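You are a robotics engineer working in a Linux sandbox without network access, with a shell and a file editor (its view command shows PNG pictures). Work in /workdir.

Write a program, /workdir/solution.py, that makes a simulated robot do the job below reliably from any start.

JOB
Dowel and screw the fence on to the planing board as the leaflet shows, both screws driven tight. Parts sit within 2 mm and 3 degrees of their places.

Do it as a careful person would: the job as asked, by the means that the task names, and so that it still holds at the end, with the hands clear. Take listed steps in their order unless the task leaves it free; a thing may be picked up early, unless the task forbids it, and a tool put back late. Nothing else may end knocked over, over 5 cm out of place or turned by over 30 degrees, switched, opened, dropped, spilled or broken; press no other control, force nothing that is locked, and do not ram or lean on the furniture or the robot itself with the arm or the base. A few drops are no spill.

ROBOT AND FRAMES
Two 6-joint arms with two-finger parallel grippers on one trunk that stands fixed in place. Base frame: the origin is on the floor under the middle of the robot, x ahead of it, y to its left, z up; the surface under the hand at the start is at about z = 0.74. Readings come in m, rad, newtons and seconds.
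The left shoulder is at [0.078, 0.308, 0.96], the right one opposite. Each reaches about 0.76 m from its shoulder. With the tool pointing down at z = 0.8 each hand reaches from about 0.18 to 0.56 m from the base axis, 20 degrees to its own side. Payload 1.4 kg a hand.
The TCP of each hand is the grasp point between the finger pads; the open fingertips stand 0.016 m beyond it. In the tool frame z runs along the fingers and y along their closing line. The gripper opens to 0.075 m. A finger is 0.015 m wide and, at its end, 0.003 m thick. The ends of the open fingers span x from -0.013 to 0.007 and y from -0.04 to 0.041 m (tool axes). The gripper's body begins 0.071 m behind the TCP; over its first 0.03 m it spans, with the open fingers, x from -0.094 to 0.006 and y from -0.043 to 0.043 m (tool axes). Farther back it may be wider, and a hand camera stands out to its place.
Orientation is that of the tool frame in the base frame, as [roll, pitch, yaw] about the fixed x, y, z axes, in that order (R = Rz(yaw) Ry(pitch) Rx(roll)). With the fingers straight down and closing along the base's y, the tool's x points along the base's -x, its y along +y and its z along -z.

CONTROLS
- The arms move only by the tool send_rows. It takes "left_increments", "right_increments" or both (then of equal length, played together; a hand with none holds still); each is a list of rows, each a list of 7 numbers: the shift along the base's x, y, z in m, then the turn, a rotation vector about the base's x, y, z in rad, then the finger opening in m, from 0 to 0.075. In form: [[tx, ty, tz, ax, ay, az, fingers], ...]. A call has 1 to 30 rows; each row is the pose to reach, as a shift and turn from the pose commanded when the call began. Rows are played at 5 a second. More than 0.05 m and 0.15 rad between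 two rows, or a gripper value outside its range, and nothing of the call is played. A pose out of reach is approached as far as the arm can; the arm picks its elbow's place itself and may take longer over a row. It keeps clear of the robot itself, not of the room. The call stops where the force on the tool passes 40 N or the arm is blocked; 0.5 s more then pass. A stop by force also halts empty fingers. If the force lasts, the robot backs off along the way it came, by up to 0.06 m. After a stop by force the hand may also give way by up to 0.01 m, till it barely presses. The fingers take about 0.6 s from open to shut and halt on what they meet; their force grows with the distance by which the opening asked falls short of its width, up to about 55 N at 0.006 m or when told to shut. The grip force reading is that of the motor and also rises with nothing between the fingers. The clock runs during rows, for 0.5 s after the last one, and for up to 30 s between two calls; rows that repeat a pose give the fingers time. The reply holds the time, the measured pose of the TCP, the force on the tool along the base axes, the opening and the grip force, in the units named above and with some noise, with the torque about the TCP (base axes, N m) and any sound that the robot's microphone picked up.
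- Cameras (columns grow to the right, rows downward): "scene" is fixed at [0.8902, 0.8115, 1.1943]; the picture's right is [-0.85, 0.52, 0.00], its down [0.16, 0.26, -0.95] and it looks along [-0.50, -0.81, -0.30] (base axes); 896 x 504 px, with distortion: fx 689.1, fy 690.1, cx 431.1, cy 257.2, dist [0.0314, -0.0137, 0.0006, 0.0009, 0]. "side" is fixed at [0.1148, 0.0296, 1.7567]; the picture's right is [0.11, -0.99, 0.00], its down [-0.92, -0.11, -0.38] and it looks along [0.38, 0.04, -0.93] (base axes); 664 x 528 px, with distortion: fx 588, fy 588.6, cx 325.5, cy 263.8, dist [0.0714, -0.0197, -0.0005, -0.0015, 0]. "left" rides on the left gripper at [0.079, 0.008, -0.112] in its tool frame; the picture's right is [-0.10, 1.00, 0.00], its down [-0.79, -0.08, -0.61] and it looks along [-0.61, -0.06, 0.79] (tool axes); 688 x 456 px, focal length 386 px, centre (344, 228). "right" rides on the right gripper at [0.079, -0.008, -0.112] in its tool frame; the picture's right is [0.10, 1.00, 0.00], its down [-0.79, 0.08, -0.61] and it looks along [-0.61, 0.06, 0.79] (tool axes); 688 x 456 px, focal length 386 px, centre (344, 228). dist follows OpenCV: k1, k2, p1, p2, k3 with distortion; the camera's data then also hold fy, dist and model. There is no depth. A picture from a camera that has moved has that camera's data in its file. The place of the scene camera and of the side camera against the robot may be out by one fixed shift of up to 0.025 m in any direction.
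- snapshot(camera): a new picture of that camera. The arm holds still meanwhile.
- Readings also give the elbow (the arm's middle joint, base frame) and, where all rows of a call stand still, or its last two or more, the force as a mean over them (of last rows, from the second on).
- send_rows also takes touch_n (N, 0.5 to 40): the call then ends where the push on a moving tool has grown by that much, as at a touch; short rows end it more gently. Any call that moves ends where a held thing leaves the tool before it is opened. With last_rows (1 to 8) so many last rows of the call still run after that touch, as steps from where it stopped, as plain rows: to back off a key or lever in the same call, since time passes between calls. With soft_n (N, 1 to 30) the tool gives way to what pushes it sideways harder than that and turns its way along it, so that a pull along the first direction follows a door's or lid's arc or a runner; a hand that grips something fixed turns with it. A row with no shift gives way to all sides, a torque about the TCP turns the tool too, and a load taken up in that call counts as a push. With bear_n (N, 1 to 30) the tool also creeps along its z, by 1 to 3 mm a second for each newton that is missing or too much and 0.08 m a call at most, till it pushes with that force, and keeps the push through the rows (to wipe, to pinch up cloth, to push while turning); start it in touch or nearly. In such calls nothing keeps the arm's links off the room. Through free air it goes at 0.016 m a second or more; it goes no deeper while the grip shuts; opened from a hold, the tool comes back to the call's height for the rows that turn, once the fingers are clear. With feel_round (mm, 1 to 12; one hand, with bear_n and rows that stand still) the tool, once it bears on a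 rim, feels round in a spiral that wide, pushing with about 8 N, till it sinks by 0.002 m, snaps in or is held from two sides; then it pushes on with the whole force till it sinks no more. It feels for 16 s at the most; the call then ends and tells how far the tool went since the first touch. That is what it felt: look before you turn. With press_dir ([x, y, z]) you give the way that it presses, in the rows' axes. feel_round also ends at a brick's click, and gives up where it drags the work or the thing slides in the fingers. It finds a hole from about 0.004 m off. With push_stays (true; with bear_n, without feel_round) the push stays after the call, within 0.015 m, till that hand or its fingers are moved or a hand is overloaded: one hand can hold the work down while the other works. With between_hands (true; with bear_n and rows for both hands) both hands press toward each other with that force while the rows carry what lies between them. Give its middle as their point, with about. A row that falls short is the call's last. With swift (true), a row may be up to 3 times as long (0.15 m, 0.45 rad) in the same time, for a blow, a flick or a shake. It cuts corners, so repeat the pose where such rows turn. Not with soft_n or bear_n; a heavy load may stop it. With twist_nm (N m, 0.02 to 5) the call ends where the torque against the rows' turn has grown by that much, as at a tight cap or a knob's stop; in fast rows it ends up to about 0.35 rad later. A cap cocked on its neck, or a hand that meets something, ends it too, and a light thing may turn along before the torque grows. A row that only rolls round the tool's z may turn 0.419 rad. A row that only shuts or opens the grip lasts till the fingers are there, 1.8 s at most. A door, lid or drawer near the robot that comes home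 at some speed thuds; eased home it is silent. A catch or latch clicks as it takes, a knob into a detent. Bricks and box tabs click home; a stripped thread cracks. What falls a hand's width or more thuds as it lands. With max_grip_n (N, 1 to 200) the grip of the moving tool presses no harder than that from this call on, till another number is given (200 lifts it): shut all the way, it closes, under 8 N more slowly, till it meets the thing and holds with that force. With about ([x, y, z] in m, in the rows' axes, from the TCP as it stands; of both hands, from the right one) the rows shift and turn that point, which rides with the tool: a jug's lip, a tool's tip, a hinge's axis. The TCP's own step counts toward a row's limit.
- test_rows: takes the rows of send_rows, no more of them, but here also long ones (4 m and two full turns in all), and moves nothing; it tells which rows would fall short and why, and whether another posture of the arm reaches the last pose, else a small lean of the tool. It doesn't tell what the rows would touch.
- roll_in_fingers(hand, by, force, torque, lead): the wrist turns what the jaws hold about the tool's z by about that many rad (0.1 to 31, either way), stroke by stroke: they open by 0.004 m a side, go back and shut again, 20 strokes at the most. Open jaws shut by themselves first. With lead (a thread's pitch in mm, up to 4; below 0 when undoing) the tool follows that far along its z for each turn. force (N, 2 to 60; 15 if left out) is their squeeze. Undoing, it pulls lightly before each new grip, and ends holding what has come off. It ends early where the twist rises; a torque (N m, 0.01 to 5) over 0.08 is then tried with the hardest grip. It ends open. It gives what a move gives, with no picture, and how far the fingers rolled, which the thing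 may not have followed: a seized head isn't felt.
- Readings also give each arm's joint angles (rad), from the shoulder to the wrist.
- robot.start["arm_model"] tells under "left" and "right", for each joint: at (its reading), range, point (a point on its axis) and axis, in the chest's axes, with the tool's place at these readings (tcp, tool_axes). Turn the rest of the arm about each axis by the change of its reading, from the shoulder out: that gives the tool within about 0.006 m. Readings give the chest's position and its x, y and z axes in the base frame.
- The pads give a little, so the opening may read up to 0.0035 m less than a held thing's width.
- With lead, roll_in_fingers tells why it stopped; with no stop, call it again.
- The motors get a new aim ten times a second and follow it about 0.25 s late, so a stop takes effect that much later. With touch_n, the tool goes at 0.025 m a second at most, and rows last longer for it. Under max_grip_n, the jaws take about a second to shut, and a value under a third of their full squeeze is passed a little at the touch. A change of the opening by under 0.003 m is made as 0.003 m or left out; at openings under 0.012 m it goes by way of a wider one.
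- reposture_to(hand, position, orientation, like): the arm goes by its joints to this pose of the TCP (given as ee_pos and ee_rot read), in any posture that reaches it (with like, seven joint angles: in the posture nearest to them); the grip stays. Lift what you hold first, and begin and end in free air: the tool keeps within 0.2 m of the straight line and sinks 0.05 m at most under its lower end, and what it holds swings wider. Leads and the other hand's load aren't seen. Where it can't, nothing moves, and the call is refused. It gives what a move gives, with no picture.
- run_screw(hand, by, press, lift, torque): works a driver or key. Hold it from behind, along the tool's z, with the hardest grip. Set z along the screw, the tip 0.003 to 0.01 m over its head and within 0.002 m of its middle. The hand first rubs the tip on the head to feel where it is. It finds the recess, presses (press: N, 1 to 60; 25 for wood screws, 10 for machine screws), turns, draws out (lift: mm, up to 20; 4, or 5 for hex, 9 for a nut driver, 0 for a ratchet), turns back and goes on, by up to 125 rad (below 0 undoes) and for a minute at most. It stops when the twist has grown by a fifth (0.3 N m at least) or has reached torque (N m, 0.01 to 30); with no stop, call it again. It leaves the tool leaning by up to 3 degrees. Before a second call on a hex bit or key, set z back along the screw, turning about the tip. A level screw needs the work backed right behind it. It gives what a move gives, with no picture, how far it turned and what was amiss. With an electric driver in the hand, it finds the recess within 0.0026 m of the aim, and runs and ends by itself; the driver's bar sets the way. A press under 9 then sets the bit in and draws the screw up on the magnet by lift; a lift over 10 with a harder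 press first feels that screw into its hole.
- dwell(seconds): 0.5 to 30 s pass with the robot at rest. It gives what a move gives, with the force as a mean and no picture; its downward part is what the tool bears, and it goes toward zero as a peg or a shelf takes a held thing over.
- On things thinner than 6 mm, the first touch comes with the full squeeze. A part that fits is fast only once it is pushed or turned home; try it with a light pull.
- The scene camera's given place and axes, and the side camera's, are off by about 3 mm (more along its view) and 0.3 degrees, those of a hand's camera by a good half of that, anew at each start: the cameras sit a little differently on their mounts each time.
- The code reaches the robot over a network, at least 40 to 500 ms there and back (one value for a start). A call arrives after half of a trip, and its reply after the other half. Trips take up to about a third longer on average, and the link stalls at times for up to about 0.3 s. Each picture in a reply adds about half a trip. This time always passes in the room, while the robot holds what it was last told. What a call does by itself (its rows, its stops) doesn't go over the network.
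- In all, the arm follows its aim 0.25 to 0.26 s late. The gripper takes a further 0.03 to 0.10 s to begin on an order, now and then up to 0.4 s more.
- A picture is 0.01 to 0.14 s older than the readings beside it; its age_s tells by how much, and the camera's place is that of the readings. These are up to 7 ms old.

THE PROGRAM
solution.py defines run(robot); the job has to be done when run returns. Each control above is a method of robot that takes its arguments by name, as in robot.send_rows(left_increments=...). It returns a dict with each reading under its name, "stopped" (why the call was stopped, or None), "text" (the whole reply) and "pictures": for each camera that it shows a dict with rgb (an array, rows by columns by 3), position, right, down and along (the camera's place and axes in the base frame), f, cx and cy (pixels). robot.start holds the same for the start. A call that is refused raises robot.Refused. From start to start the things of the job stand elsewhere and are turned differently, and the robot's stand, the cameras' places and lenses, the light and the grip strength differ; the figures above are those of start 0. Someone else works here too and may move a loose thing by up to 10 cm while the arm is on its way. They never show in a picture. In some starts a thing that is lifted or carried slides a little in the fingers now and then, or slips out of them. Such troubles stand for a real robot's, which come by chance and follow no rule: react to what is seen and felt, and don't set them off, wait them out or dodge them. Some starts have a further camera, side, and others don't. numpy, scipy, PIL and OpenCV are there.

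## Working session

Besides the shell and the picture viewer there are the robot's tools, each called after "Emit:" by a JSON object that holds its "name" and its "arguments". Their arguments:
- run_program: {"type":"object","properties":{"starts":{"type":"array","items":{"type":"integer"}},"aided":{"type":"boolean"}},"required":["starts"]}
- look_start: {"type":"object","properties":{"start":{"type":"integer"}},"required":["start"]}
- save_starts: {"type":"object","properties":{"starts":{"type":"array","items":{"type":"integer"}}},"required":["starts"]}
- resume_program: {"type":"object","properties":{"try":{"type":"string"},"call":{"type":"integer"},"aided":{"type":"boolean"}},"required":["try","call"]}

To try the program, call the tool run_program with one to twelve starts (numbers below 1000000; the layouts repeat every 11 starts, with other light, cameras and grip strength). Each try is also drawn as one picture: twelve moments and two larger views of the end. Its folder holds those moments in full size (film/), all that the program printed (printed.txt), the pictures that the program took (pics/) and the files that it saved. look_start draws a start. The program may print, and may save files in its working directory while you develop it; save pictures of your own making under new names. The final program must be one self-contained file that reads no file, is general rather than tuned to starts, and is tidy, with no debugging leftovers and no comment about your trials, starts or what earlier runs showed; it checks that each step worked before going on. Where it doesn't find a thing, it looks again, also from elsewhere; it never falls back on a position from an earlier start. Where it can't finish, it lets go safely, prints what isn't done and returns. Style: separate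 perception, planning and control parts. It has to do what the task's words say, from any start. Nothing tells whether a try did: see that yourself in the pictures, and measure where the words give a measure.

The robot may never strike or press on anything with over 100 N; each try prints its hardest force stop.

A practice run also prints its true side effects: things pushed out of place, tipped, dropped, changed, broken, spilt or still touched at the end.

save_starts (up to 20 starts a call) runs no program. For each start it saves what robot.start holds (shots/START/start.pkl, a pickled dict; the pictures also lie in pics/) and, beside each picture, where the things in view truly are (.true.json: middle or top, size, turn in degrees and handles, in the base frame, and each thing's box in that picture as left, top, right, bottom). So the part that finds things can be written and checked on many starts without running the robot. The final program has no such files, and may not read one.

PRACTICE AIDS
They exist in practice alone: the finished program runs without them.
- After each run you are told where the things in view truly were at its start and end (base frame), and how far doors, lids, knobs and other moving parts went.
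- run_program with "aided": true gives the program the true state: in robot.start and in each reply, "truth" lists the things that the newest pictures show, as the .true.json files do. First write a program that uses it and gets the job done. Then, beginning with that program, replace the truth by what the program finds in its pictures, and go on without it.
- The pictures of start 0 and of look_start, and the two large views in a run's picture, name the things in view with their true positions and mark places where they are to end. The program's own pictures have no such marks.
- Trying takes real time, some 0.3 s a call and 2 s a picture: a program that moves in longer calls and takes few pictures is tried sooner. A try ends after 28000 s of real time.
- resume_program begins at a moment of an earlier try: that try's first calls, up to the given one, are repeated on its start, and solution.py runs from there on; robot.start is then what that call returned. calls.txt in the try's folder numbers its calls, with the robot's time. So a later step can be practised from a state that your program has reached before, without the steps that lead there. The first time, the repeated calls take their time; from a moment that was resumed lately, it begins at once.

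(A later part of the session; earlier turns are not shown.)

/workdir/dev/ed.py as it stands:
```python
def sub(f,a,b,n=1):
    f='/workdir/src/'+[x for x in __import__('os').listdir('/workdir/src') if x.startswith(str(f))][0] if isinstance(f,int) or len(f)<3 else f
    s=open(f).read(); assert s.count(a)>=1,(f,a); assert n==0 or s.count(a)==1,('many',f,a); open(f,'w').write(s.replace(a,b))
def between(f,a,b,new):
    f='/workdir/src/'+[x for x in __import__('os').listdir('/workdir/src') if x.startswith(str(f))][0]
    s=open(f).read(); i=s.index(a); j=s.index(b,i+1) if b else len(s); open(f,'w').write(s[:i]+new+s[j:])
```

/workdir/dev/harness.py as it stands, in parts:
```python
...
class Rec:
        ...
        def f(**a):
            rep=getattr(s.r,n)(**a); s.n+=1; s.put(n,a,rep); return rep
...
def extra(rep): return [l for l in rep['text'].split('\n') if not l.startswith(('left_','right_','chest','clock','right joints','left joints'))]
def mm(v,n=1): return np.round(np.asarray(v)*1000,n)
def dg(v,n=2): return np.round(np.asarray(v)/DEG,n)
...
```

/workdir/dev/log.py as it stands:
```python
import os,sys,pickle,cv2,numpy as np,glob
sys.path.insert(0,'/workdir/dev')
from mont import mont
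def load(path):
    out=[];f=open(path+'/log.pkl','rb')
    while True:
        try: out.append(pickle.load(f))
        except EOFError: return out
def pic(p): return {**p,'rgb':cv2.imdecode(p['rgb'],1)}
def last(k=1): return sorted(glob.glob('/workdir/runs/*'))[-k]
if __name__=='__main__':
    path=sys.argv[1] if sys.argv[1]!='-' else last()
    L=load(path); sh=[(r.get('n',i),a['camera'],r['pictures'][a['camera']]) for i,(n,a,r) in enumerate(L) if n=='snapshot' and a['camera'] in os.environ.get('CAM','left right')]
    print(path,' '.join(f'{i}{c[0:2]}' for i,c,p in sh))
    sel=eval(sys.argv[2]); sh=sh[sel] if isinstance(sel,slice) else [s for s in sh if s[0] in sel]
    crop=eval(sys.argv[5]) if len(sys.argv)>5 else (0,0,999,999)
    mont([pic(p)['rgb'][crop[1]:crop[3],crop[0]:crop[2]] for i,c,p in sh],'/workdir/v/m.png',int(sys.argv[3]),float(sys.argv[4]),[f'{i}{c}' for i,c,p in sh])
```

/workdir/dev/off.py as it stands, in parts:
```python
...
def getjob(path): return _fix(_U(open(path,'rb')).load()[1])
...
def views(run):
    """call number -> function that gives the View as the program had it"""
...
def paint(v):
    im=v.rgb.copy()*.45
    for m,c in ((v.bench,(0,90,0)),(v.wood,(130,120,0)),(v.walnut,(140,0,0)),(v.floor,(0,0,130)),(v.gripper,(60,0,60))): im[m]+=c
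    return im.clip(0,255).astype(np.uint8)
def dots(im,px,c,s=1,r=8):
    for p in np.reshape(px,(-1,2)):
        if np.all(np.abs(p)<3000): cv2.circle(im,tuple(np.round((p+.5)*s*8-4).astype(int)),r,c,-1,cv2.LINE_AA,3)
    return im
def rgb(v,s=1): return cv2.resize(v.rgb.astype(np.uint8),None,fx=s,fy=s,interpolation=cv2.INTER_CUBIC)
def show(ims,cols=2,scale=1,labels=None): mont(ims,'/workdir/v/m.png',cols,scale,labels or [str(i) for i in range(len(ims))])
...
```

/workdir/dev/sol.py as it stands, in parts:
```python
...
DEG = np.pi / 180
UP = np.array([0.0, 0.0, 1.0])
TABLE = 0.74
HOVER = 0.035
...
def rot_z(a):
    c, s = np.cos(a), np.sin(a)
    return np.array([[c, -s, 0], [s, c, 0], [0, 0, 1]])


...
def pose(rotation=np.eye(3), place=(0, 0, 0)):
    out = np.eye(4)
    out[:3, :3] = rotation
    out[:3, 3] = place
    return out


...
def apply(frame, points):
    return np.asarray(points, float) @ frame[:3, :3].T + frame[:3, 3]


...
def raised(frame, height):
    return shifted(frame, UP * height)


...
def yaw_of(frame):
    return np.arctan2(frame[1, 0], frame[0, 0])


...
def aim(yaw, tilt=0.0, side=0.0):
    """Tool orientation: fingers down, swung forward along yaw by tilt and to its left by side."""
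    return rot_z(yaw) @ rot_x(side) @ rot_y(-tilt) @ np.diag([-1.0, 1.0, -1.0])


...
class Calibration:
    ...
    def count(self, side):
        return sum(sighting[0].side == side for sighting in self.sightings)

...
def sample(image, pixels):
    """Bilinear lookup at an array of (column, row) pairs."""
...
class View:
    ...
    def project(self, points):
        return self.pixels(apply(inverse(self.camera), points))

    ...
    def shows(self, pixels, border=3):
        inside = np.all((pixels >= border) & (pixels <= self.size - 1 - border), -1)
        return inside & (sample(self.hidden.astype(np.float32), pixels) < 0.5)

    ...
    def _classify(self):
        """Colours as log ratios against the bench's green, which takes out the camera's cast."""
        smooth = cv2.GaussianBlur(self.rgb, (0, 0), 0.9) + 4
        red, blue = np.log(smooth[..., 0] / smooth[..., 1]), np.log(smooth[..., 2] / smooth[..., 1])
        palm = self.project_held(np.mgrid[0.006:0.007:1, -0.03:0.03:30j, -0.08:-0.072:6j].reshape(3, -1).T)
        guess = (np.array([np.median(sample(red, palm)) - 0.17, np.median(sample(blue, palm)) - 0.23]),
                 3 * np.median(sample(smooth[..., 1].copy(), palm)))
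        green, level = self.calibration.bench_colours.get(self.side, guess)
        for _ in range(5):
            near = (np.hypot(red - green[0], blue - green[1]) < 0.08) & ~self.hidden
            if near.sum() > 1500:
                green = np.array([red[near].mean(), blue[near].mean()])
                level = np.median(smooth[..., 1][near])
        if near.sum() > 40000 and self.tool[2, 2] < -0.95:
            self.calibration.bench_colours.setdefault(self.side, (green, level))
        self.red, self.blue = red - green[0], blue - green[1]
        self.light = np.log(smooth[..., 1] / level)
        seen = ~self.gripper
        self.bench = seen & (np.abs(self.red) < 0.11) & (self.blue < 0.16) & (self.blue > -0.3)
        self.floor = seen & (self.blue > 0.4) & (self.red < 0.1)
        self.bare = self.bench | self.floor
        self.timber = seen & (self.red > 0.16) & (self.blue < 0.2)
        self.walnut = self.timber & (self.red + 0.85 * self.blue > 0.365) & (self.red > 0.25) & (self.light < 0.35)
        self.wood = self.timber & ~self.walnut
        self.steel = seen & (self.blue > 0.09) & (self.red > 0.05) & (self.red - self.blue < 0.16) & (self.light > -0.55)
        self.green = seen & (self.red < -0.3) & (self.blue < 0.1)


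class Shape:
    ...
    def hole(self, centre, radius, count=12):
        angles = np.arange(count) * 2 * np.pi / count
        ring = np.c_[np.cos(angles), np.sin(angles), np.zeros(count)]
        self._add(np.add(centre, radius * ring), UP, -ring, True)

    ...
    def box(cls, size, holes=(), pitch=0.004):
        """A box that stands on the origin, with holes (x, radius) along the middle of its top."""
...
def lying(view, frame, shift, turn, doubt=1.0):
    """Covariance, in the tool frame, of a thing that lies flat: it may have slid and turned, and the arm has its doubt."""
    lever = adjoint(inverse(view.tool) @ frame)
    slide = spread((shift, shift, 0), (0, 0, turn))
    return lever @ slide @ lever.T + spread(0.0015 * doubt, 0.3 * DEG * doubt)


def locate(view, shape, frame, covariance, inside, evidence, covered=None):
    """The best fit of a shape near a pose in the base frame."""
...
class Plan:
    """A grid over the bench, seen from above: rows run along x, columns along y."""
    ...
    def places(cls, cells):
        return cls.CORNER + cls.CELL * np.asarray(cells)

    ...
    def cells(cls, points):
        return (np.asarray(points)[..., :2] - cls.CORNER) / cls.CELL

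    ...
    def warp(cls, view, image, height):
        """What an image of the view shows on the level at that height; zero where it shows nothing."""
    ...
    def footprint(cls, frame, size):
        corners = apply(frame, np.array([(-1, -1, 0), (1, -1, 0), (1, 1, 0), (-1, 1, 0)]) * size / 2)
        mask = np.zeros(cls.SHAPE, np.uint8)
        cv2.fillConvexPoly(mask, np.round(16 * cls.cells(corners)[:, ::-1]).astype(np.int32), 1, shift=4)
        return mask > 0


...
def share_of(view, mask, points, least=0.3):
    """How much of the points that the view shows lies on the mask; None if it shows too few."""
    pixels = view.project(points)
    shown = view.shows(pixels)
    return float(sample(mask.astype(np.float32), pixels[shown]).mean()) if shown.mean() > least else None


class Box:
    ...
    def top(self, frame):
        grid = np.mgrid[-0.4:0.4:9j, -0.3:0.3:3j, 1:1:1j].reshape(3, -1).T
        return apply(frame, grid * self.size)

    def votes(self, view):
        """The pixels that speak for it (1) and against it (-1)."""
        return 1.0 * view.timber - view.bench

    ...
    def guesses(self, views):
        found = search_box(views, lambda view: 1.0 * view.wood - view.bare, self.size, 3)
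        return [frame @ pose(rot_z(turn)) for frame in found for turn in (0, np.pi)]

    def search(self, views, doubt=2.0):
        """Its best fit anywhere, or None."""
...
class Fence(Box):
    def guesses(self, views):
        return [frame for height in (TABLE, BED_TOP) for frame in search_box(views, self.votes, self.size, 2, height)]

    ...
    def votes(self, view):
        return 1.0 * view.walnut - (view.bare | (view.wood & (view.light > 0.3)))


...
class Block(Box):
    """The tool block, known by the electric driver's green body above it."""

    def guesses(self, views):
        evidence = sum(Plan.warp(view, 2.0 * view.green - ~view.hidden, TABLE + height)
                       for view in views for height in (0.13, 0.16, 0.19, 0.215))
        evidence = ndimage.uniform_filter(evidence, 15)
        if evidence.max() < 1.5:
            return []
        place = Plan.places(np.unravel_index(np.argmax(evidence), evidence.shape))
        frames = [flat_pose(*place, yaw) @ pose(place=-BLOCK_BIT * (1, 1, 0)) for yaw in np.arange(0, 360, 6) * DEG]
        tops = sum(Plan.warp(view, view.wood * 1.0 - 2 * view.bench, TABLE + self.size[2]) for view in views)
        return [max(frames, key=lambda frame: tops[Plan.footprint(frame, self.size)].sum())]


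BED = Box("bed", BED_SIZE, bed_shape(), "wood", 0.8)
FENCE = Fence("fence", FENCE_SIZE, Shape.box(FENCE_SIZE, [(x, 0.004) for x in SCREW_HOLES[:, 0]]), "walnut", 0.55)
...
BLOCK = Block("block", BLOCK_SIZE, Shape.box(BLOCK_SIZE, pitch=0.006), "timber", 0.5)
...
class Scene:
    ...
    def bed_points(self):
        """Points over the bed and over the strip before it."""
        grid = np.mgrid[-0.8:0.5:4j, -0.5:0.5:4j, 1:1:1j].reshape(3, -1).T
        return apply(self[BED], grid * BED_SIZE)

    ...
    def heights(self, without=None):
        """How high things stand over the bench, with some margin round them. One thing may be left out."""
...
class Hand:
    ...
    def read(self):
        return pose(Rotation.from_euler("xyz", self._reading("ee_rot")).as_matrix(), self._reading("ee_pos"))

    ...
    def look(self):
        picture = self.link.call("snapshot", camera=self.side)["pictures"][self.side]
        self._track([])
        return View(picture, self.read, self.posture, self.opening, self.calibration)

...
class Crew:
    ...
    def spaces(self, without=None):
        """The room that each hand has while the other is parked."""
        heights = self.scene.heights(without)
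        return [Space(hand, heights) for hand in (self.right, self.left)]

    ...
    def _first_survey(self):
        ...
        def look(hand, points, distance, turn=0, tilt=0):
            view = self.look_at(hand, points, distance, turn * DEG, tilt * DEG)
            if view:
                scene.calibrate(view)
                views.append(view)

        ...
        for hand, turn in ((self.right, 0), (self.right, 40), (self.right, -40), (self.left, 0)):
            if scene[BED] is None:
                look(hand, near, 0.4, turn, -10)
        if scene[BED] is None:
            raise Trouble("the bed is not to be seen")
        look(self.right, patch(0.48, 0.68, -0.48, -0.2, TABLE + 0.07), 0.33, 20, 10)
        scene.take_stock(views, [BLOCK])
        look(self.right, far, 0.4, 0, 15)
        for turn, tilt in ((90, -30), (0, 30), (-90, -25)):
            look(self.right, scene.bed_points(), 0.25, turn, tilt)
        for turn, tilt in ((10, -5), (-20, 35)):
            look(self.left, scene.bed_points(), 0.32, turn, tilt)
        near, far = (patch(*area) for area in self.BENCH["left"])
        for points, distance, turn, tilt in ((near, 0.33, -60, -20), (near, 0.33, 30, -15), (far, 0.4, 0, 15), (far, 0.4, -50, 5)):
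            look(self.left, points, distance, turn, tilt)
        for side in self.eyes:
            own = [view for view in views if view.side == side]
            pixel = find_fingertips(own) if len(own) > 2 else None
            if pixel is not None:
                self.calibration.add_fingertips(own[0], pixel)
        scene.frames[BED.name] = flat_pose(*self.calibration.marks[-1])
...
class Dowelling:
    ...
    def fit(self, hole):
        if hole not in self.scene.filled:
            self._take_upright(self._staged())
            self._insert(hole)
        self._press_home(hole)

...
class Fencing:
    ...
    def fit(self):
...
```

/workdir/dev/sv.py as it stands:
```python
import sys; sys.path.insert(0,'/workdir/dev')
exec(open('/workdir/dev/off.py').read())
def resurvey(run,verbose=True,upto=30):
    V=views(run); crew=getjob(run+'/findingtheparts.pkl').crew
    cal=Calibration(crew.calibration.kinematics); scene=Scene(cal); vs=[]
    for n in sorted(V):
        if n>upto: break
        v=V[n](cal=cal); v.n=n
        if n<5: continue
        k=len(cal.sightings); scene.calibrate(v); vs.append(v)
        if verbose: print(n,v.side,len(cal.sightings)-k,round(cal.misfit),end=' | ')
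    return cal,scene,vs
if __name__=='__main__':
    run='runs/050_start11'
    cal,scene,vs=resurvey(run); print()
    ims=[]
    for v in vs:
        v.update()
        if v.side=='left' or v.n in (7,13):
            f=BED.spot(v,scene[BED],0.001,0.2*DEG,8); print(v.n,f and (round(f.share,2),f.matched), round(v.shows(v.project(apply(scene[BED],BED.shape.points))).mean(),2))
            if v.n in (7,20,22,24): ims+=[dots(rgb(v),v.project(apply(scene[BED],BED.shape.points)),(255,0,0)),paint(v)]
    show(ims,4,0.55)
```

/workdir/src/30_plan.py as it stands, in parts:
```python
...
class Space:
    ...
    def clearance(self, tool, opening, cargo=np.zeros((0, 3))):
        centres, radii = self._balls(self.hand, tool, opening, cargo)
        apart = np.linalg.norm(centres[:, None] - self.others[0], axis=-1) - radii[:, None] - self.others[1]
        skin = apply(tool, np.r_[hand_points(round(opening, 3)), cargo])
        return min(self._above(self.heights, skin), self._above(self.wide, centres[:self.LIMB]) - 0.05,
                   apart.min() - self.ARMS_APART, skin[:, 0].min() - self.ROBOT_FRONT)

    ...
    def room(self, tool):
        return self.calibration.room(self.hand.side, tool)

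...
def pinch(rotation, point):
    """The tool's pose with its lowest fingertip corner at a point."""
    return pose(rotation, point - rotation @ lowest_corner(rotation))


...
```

View /workdir/v/m.png

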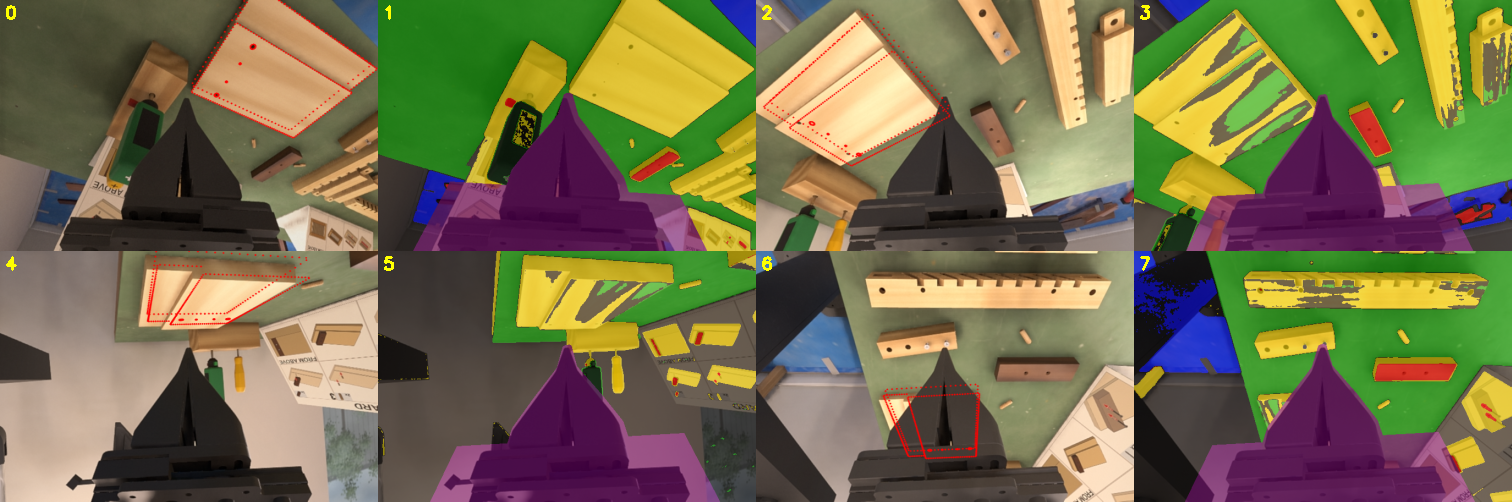

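```bash
cd /workdir; cat > dev/t4.py <<'E'
exec(open('/workdir/dev/sv.py').read().split("if __name__")[0])
for run in sorted(glob.glob('runs/050*')):
    V=views(run); crew=getjob(run+'/findingtheparts.pkl').crew; out=[]
    for n in (13,15,20):
        if n not in V: continue
        v=V[n](cal=crew.calibration); g=np.mgrid[-.03:.08:40j,-.11:.11:60j,.024:.024:1j].reshape(3,-1).T
        px=v.project(apply(crew.scene[BED],g)); px=px[v.shows(px)]
        c=sample(v.rgb,px); o=np.argsort(c[:,1]); hi=c[o[-len(o)//10:]].mean(0)
        out.append(f"{v.side[0]} hi{hi.round().astype(int)} tim{sample(v.timber*1.,px).mean():.2f} bench{np.median(v.rgb[v.bench],0).astype(int)}")
    print(run[-7:],*out,sep=' | ')
E
python3 dev/t4.py
```

```text
start11 | r hi[218 171 123] tim1.00 bench[94 96 68] | r hi[214 171 125] tim1.00 bench[96 97 68] | l hi[255 241 184] tim0.36 bench[128 131  94]
start12 | r hi[243 189 130] tim1.00 bench[105 105  71] | r hi[236 194 146] tim1.00 bench[104 104  70] | l hi[232 194 137] tim1.00 bench[93 97 66]
start14 | r hi[208 174 123] tim1.00 bench[80 86 59] | r hi[212 179 129] tim1.00 bench[89 96 67] | l hi[236 202 145] tim1.00 bench[ 98 101  67]
start15 | r hi[183 154 108] tim1.00 bench[79 88 61] | r hi[202 170 122] tim1.00 bench[85 94 66] | l hi[255 226 164] tim1.00 bench[117 128  91]
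start16 | r hi[210 159 110] tim1.00 bench[91 90 62] | r hi[219 167 117] tim1.00 bench[95 93 64] | l hi[247 204 150] tim1.00 bench[96 99 70]
start17 | r hi[240 196 139] tim1.00 bench[84 86 60] | r hi[252 216 168] tim1.00 bench[116 118  85] | l hi[194 152 101] tim1.00 bench[74 76 51]
start18 | r hi[161 136 100] tim1.00 bench[63 71 51] | r hi[203 185 162] tim0.95 bench[70 76 54] | l hi[194 163 121] tim1.00 bench[72 78 56]
start19 | r hi[192 150 108] tim1.00 bench[78 80 57] | r hi[230 185 144] tim1.00 bench[95 96 69] | l hi[187 157 116] tim1.00 bench[72 80 58]
start20 | r hi[240 189 128] tim1.00 bench[88 88 58] | r hi[224 177 119] tim1.00 bench[ 99 101  66] | l hi[198 153  99] tim1.00 bench[80 81 51]
start21 | r hi[191 145 100] tim1.00 bench[77 77 52] | r hi[196 149 104] tim1.00 bench[82 81 55] | l hi[233 193 144] tim1.00 bench[94 99 73]
start24 | r hi[200 160 117] tim1.00 bench[79 82 59] | r hi[215 176 136] tim1.00 bench[90 94 68] | l hi[239 197 145] tim1.00 bench[101 105  75]
```

```bash
cd /workdir; python3 - <<'E'
exec(open('/workdir/dev/ed.py').read())
sub(20,'''        self.light = np.log(smooth[..., 1] / level)
''','''        self.light = np.log(smooth[..., 1] / level)
        burnt = (smooth > 252) & (smooth[..., 2:] < 235)  # Birch is the brightest thing, and its red is clipped first.
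        self.red[burnt[..., 0]], self.blue[burnt[..., 1]] = 0.24, 0.05
''')
E
cat > dev/t4.py <<'E'
exec(open('/workdir/dev/sv.py').read().split("if __name__")[0])
cal,scene,vs=resurvey('runs/050_start11'); print()
ims=[]
for run in sorted(glob.glob('runs/050*')):
    V=views(run); crew=getjob(run+'/findingtheparts.pkl').crew
    vs=[V[n](cal=crew.calibration) for n in sorted(V) if 5<n<=30]
    ev=sum(Plan.warp(view, 2.0 * view.green - ~view.hidden, TABLE + height) for view in vs for height in (0.13, 0.16, 0.19, 0.215))
    ev=ndimage.uniform_filter(ev,15); b=crew.scene[BLOCK]
    g=BLOCK.guesses(vs)
    print(run[-7:],round(ev.max(),1),mm(Plan.places(np.unravel_index(np.argmax(ev),ev.shape)),0),[ (mm(f[:2,3],0),dg(yaw_of(f),0)) for f in g],mm(b[:2,3],0),dg(yaw_of(b),0),[int(v.green.sum()) for v in vs])
    if '14' in run[-2:]: ims=[x for v in vs if v.green.sum()>1500 for x in (rgb(v),np.repeat(v.green[...,None],3,2).astype(np.uint8)*255)]
show(ims[:8],4,.55)
E
python3 dev/t4.py
```

```text
7 right 1 3 | 9 right 1 11 | 11 right 0 11 | 13 right 1 17 | 15 right 1 25 | 17 right 1 28 | 20 left 1 34 | 22 left 0 34 | 24 left 0 34 | 26 left 0 34 | 28 left 0 34 | 30 left 0 34 | 
start11 5.2 [ 558. -370.] [(array([ 600., -370.]), np.float64(0.0))] [ 610. -368.] 0.0 [4091, 4181, 12435, 0, 8485, 0, 2858, 951, 0, 0, 0, 0]
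start12 4.5 [ 570. -370.] [(array([ 612., -370.]), np.float64(0.0))] [ 602. -367.] 0.0 [4010, 4164, 15490, 0, 0, 0, 0, 916, 0, 0, 0, 0]
start14 4.3 [ 610. -367.] [(array([ 652., -367.]), np.float64(0.0))] [ 658. -368.] 180.0 [3048, 3134, 9062, 0, 0, 0, 1292, 0, 0, 0, 0, 0]
start15 7.5 [ 562. -370.] [(array([ 605., -370.]), np.float64(0.0))] [ 599. -369.] 0.0 [4122, 4437, 979, 0, 9058, 0, 1855, 904, 0, 0, 0, 0]
start16 7.9 [ 570. -375.] [(array([ 612., -375.]), np.float64(0.0))] [ 607. -375.] -1.0 [3335, 4247, 16268, 0, 6485, 0, 792, 1979, 0, 0, 0, 0]
start17 6.3 [ 570. -230.] [(array([ 612., -226.]), np.float64(6.0))] [ 608. -222.] -0.0 [1928, 5541, 16188, 0, 0, 0, 80, 0, 0, 0, 0, 0]
start18 3.0 [ 625. -325.] [(array([ 667., -321.]), np.float64(6.0))] [ 655. -320.] 0.0 [0, 663, 5191, 0, 0, 0, 1523, 168, 0, 0, 0, 0]
start19 5.5 [ 568. -320.] [(array([ 610., -320.]), np.float64(0.0))] [ 604. -321.] -0.0 [104, 3326, 6516, 0, 0, 0, 0, 1397, 0, 0, 0, 0]
start20 3.8 [ 572. -277.] [(array([ 615., -277.]), np.float64(0.0))] [ 610. -275.] -1.0 [131, 5192, 6461, 0, 0, 0, 371, 0, 0, 0, 0, 0]
start21 5.5 [ 575. -430.] [(array([ 617., -430.]), np.float64(0.0))] [ 599. -429.] -1.0 [8076, 5655, 21336, 0, 945, 0, 1367, 0, 0, 0, 0, 0]
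start24 4.6 [ 620. -312.] [(array([ 662., -312.]), np.float64(0.0))] [ 664. -314.] 0.0 [0, 688, 5392, 0, 0, 0, 363, 1855, 0, 0, 0, 0]
```

View /workdir/v/m.png

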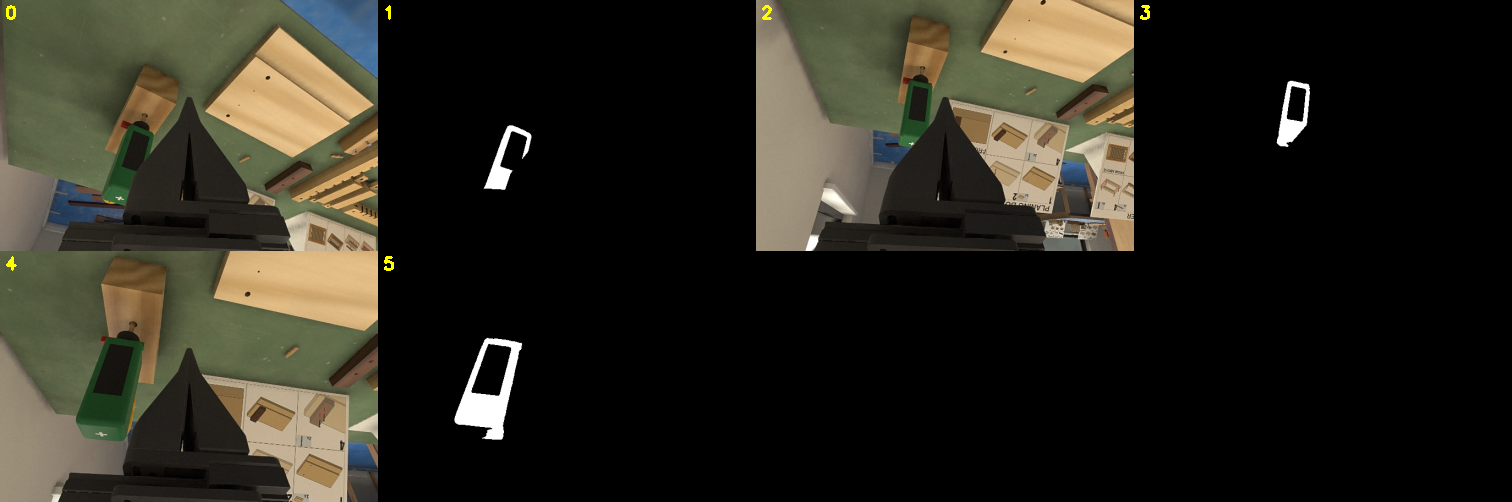

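```bash
cd /workdir; python3 - <<'E'
exec(open('/workdir/dev/ed.py').read())
sub(22,'''for yaw in np.arange(0, 360, 6) * DEG]
        tops = sum(Plan.warp(view, view.wood * 1.0 - 2 * view.bench, TABLE + self.size[2]) for view in views)
        return [max(frames, key=lambda frame: tops[Plan.footprint(frame, self.size)].sum())]''',
'''for yaw in np.arange(-72, 73, 6) * DEG]
        tops = sum(Plan.warp(view, view.wood * 1.0 - 2 * view.bench, TABLE + self.size[2]) for view in views)
        best = max(frames, key=lambda frame: tops[Plan.footprint(frame, self.size)].sum())
        return [best @ pose(place=(along, 0, 0)) for along in (0, -0.03, 0.03, -0.06, -0.09)]''')
sub(22,'''"""The tool block, known by the electric driver's green body above it."""''','''"""The tool block, known by the green body of the electric driver, which stands in its nearer hole."""''')
sub(45,'''        for turn, tilt in ((90, -30), (0, 30), (-90, -25)):
            look(self.right, scene.bed_points(), 0.25, turn, tilt)
        for turn, tilt in ((10, -5), (-20, 35)):
            look(self.left, scene.bed_points(), 0.32, turn, tilt)
''','''        for hand, distance, wanted, angles in ((self.right, 0.25, 5, ((90, -30), (0, 30), (-90, -25), (45, 0), (-45, 0), (0, -20))),
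                                               (self.left, 0.32, 2, ((10, -5), (-20, 35), (-30, 10), (30, 15), (0, 20)))):
            for index, (turn, tilt) in enumerate(angles):
                if index < len(angles) - 3 or self.calibration.count(hand.side) < wanted:
                    look(hand, scene.bed_points(), distance, turn, tilt)
''')
E
cat > dev/t4.py <<'E'
exec(open('/workdir/dev/sv.py').read().split("if __name__")[0])
import time
for run in sorted(glob.glob('runs/050*')):
    V=views(run); crew=getjob(run+'/findingtheparts.pkl').crew; out=[]
    for vs in ([V[9]() if n==7 else V[n]() for n in (7,9)][:1]+[V[7]()],[V[n](cal=crew.calibration) for n in sorted(V) if 5<n<=30]):
        t=time.time(); f=BLOCK.search(vs); out.append(f and (mm(f.world[:2,3],0).tolist(),float(dg(yaw_of(f.world),0)),f.matched,round(f.share,2),round(time.time()-t,1)))
    print(run[-7:],*out)
E
python3 dev/t4.py
cat > dev/hm.py <<'E'
import sys; sys.path.insert(0,'/workdir/dev')
exec(open('/workdir/dev/off.py').read())
def hmap(scene,s=3,box=(.25,.85,-.35,.35)):
    H=scene.heights(); im=cv2.applyColorMap(np.clip(H/.06*255,0,255).astype(np.uint8),cv2.COLORMAP_VIRIDIS)[...,::-1].copy()
    im=cv2.resize(im,None,fx=s,fy=s,interpolation=cv2.INTER_NEAREST)
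    for b in ((.06,-.3),(.06,.3)):
        for r in (.6,.7): cv2.circle(im,tuple((Plan.cells(np.array(b))[::-1]*s).astype(int)),int(r/Plan.CELL*s),(255,255,255),1)
    return im
def crop(im,s=3,box=(.3,.85,-.33,.35)):
    a=(Plan.cells(np.array(box[::2]))*s).astype(int); b=(Plan.cells(np.array(box[1::2]))*s).astype(int)
    return im[a[0]:b[0],a[1]:b[1]][::-1,::-1].copy()
if __name__=='__main__':
    show([crop(hmap(getjob(f'runs/{r}.pkl').crew.scene)) for r in sys.argv[1:]],3,.62,sys.argv[1:])
E
python3 dev/hm.py 050_start14/dowel2 050_start21/dowel2 050_start24/thefence 050_start19/thefence 050_start20/findingtheparts 050_start17/findingtheparts
```

```text
start11 ([613.0, -374.0], -2.0, 68, 0.73, 0.4) ([610.0, -368.0], 0.0, 68, 0.73, 0.8)
start12 None ([618.0, -386.0], -0.0, 73, 0.66, 0.7)
start14 ([661.0, -372.0], -0.0, 77, 0.78, 0.1) ([658.0, -368.0], -0.0, 71, 0.72, 0.8)
start15 None ([599.0, -369.0], 0.0, 66, 0.73, 0.8)
start16 None ([608.0, -374.0], -0.0, 66, 0.73, 0.9)
start17 ([602.0, -214.0], 3.0, 102, 0.82, 0.7) ([608.0, -222.0], -0.0, 102, 0.82, 0.8)
start18 None ([655.0, -320.0], 0.0, 92, 0.84, 0.9)
start19 None ([604.0, -321.0], -0.0, 88, 0.96, 0.8)
start20 ([606.0, -269.0], 0.0, 93, 0.82, 0.6) ([610.0, -274.0], -1.0, 89, 0.87, 0.8)
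start21 None ([599.0, -429.0], -1.0, 93, 0.92, 0.8)
start24 None ([664.0, -314.0], 0.0, 93, 0.91, 0.8)
```

View /workdir/v/m.png

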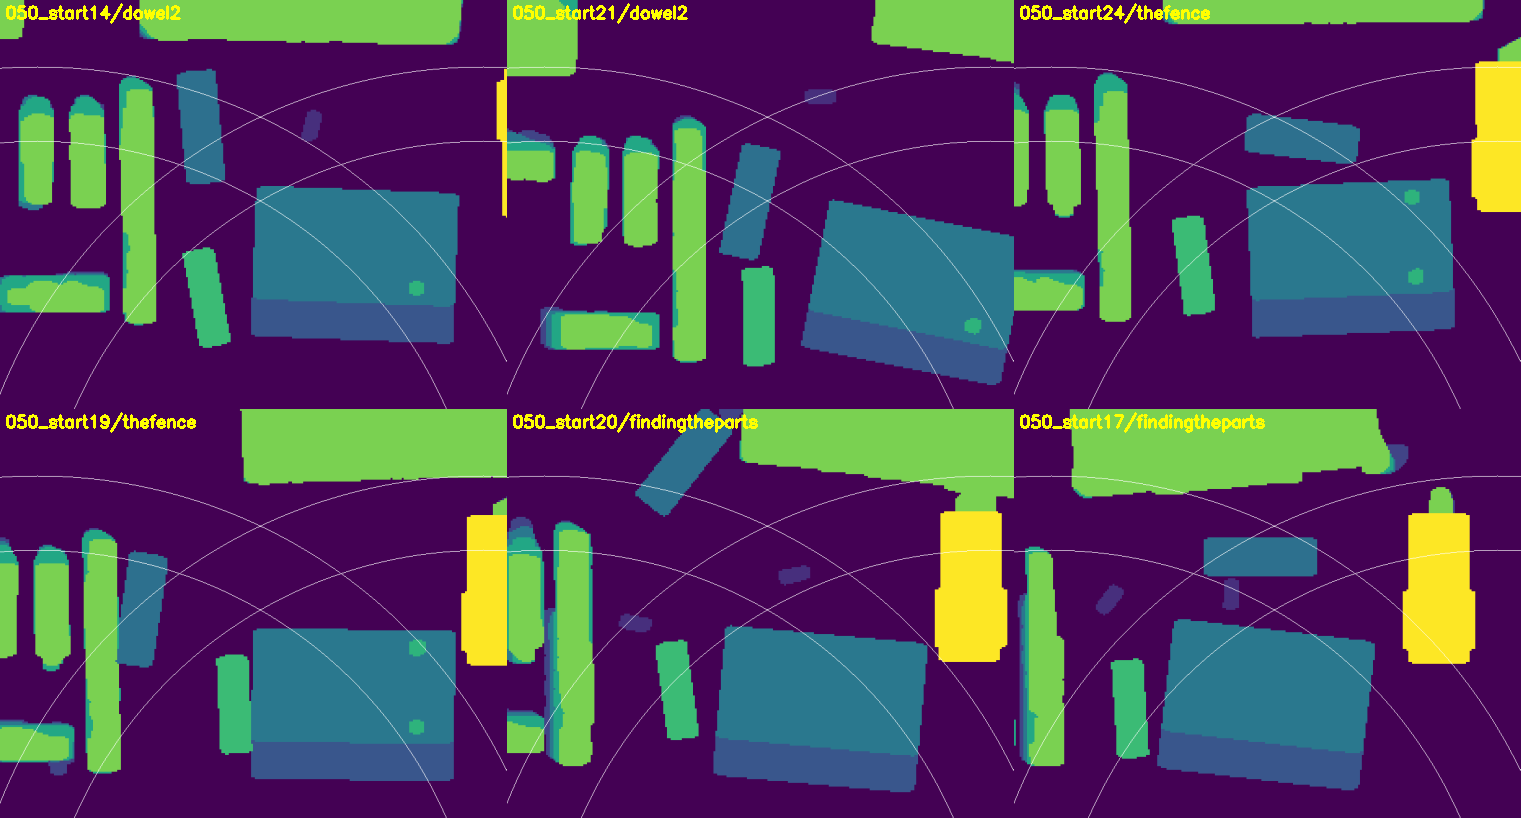

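```bash
cd /workdir; cat > dev/t5.py <<'E'
import sys; sys.path.insert(0,'/workdir/dev')
exec(open('/workdir/dev/off.py').read())
def score(sp,T,op): return min(sp.room(T),sp.room(raised(T,.02))),min(sp.clearance(raised(T,h),op) for h in (0,HOVER))
for ck in ('050_start14/dowel2','050_start21/dowel2'):
    crew=getjob(f'runs/{ck}.pkl').crew; d=crew.scene.dowels[0]; print(ck,mm(d[:2,3],0),dg(yaw_of(d)))
    out=[]
    for sp in crew.spaces(d):
        for q,tilt,skew,off,side in itertools.product(range(4),(30,40,45,49,52,54),(0,-10,10,-20,20,-30,30,-40,40),(0,.005,.009),(0,-10,10,-20,20,-30,30)):
            if q%2 and (skew or off): continue
            R=aim(yaw_of(d)+(90*q+skew)*DEG,tilt*DEG,side*DEG); g=apply(d@pose(rot_z(q*np.pi/2)),(-off,0,-.004)); op=.046 if q%2 else .02
            T=pinch(R,g+UP*abs(np.sin(side*DEG))*op/2)
            if sp.room(T)>-.005:
                r,c=score(sp,T,op)
                if c>-.0015: out.append((sp.hand.side[0],q,tilt,skew,off,side,round(r*1000,1)))
    for name,f in (('plain',lambda o:o[4]==0 and o[5]==0 and abs(o[3])<=30),('off',lambda o:o[5]==0 and abs(o[3])<=30),('skew40',lambda o:o[5]==0),('side20',lambda o:abs(o[5])<=20 and abs(o[3])<=30),('side30',lambda o:abs(o[3])<=20)):
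        print('  ',name,sorted(filter(f,out),key=lambda o:-o[-1])[:2])
for ck in ('050_start24/thefence','050_start19/thefence','050_start20/findingtheparts','050_start17/findingtheparts','050_start12/findingtheparts'):
    crew=getjob(f'runs/{ck}.pkl').crew; d=crew.scene[FENCE]; print(ck,mm(d[:2,3],0),dg(yaw_of(d)))
    out=[]
    for sp in crew.spaces(FENCE):
        for q,tilt,skew,off,side,(h,op0) in itertools.product((0,2),(0,10,20,30,38,44,48,52),(0,-12,12,-22,22,-30,30,-36,36),(-.05,-.03,0,.03,.05,.058),(0,-12,12),((0,.058),(.008,.058),(.008,.05))):
            R=aim(yaw_of(d)+(90*q+skew)*DEG,tilt*DEG,side*DEG); g=apply(d@pose(rot_z(q*np.pi/2)),(-off,0,h)); op=.075 if skew else op0
            if side and h: continue
            T=pinch(R,g+UP*abs(np.sin(side*DEG))*op/2)
            if sp.room(T)>-.005:
                r,c=score(sp,T,op)
                if c>-.0015: out.append((sp.hand.side[0],q,tilt,skew,off,side,h,op,round(r*1000,1)))
    for name,f in (('plain',lambda o:o[5]==0 and o[3]==0 and o[6]==0 and 0<=o[4]<.055),('plain+',lambda o:o[5]==0 and o[3]==0),('skew',lambda o:o[5]==0),('side',lambda o:True)):
        print('  ',name,sorted(filter(f,out),key=lambda o:-o[-1])[:2])
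E
python3 dev/t5.py; for r in 12 15 16 18; do grep -e ' fence [lr]' -e 'take' -e ' put' runs/050_start$r/notes.txt | tail -5 | tr '\n' ';' | cut -c1-300; echo; done
```

```text
050_start14/dowel2 [680. -70.] -13.83
   plain [('r', 0, 40, 30, 0, 0, np.float64(-0.1)), ('r', 0, 40, 20, 0, 0, np.float64(-3.5))]
   off [('r', 0, 40, 30, 0.009, 0, np.float64(7.3)), ('r', 0, 40, 30, 0.005, 0, np.float64(4.0))]
   skew40 [('r', 0, 40, 30, 0.009, 0, np.float64(7.3)), ('r', 0, 40, 40, 0.009, 0, np.float64(7.1))]
   side20 [('r', 0, 40, 0, 0.009, 20, np.float64(30.9)), ('r', 1, 54, 0, 0, -20, np.float64(29.7))]
   side30 [('r', 1, 54, 0, 0, -30, np.float64(55.7)), ('r', 1, 52, 0, 0, -30, np.float64(54.5))]
050_start21/dowel2 [719. -74.] -88.04
   plain []
   off []
   skew40 []
   side20 [('r', 2, 52, -30, 0.009, -20, np.float64(19.5)), ('r', 2, 52, -30, 0.005, -20, np.float64(18.8))]
   side30 [('r', 2, 52, -20, 0.009, -30, np.float64(30.5)), ('r', 2, 52, -20, 0.005, -30, np.float64(29.8))]
050_start24/thefence [662. -38.] 83.13
   plain []
   plain+ []
   skew [('r', 0, 44, -36, 0.058, 0, 0.008, 0.075, np.float64(30.6)), ('r', 0, 44, -36, 0.058, 0, 0.008, 0.075, np.float64(30.6))]
   side [('r', 0, 44, -36, 0.058, -12, 0, 0.075, np.float64(53.7)), ('r', 0, 44, -36, 0.05, -12, 0, 0.075, np.float64(50.5))]
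050_start19/thefence [579. 159.] -8.48
   plain []
   plain+ [('l', 0, 20, 0, -0.03, 0, 0.008, 0.05, np.float64(1.8))]
   skew [('l', 0, 52, 36, -0.05, 0, 0, 0.075, np.float64(70.0)), ('l', 0, 52, 36, -0.05, 0, 0.008, 0.075, np.float64(69.9))]
   side [('l', 0, 48, 0, -0.05, 12, 0, 0.058, np.float64(95.7)), ('l', 0, 44, 0, -0.05, 12, 0, 0.058, np.float64(80.1))]
050_start20/findingtheparts [778. 110.] -38.17
   plain []
   plain+ []
   skew [('l', 0, 52, 22, 0.058, 0, 0.008, 0.075, np.float64(11.4)), ('l', 0, 52, 22, 0.058, 0, 0.008, 0.075, np.float64(11.4))]
   side [('l', 0, 52, 12, 0.058, 12, 0, 0.075, np.float64(16.4)), ('l', 0, 52, 36, 0.058, -12, 0, 0.075, np.float64(16.0))]
050_start17/findingtheparts [650.  17.] -89.19
   plain []
   plain+ []
   skew [('l', 0, 52, 36, 0.058, 0, 0.008, 0.075, np.float64(46.6)), ('l', 0, 52, 36, 0.058, 0, 0.008, 0.075, np.float64(46.6))]
   side [('r', 2, 52, -36, 0.05, -12, 0, 0.075, np.float64(61.6)), ('l', 0, 52, 36, 0.03, 12, 0, 0.075, np.float64(61.1))]
050_start12/findingtheparts [642.  54.] 56.54
   plain [('r', 0, 38, 0, 0.05, 0, 0, 0.058, np.float64(3.2))]
   plain+ [('r', 0, 44, 0, 0.058, 0, 0.008, 0.058, np.float64(31.2)), ('r', 0, 44, 0, 0.058, 0, 0.008, 0.05, np.float64(31.2))]
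   skew [('r', 0, 44, -30, 0.058, 0, 0.008, 0.075, np.float64(47.8)), ('r', 0, 44, -30, 0.058, 0, 0.008, 0.075, np.float64(47.8))]
   side [('l', 0, 52, -36, 0, -12, 0, 0.075, np.float64(59.9)), ('r', 0, 44, -12, 0.058, -12, 0, 0.075, np.float64(55.2))]
244 fence left 5.2 103 136 [ 3.3 -1.7  0. ];250 take left height 2.5 width 39.6;257 put 3.1;266 fence right 0.0 89 97 [-0.4  0.3  0. ];271 take right height 0.0 width 39.5;

547 fence left 0.9 95 97 [-0.6  1.5  0. ];552 take left height 0.8 width 39.6;559 put 1.6;568 fence right 0.0 94 97 [ 0.1 -1.3  0. ];572 take right height 0.0 width 39.6;

484 fence left 1.6 112 115 [-1.8  3.1  0. ];491 take left height 3.8 width 39.5;498 put 1.5;507 fence right 0.0 92 95 [-0.7 -0.3  0. ];510 take right height 0.0 width 39.5;

146 put 2.8;158 take right height 3.6 width 6.4;476 fence left 1.9 113 123 [-3.2 -4.9  0. ];483 take left height -2.1 width 39.4;486 TROUBLE the left arm's move was cut short (stopped in row 8 (left hand): the held thing left the tool; the commanded pose is now the measured one) play:1609 < follow:1
```

```bash
cd /workdir; cat > dev/t4.py <<'E'
exec(open('/workdir/dev/sv.py').read().split("if __name__")[0])
ims=[]
run='runs/050_start15'; V=views(run); S=getjob(run+'/dowel2.pkl').crew.scene
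for n in (511,547):
    v=V[n](); f=S[FENCE]; fit=locate(v,FENCE.shape,f,lying(v,f,.003,2*DEG),v.timber,FENCE.votes(v))
    print(n,fit.matched,fit.expected,share_of(v,v.walnut,FENCE.top(fit.world),.1), [np.round(np.median(sample(x.copy(),v.project(FENCE.top(fit.world)))),2) for x in (v.red,v.blue,v.light)])
    ims+=[dots(rgb(v),v.project(apply(fit.world,FENCE.shape.points)),(255,0,0)),paint(v)]
run='runs/050_start18'; V=views(run); print([n for n in V if n>470])
for n in sorted(n for n in V if n>486)[:4]: ims.append(rgb(V[n]()))
show(ims,4,.55)
E
python3 dev/t4.py;  python3 - <<'E'
import sys; sys.path.insert(0,'/workdir/dev')
exec(open('/workdir/dev/off.py').read())
for n,a,r in load('runs/050_start18'):
    if 483<=r['n']<=487: print(r['n'],n,r['left_ee_pos'],r['left_grip_width'],r['left_grasp_force'],extra(r)[:2], len(a.get('left_increments',[])))
E
```

```text
511 98 99 0.3758680522441864 [np.float32(0.25), np.float32(0.15), np.float32(0.15)]
547 95 97 0.4995868504047394 [np.float32(0.25), np.float32(0.15), np.float32(0.15)]
[476, 489, 491, 494, 496, 499, 501, 504, 506, 509, 511, 514, 516, 519, 521, 524, 526]
483 send_rows [0.619, 0.0862, 0.7654] 0.0394 55.3 ['stops so far: 4'] 4
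484 send_rows [0.6191, 0.0855, 0.7658] 0.0394 55.3 ['stops so far: 4'] 2
485 send_rows [0.6151, 0.0861, 0.7946] 0.0394 54.9 ['stops so far: 4'] 5
486 send_rows [0.491, -0.0378, 0.8456] 0.0 42.1 ['stops so far: 4', 'stopped in row 8 (left hand): the held thing left the tool; the commanded pose is now the measured one'] 10
487 send_rows [0.492, -0.0377, 0.9019] 0.0 42.7 ['stops so far: 4'] 6
```

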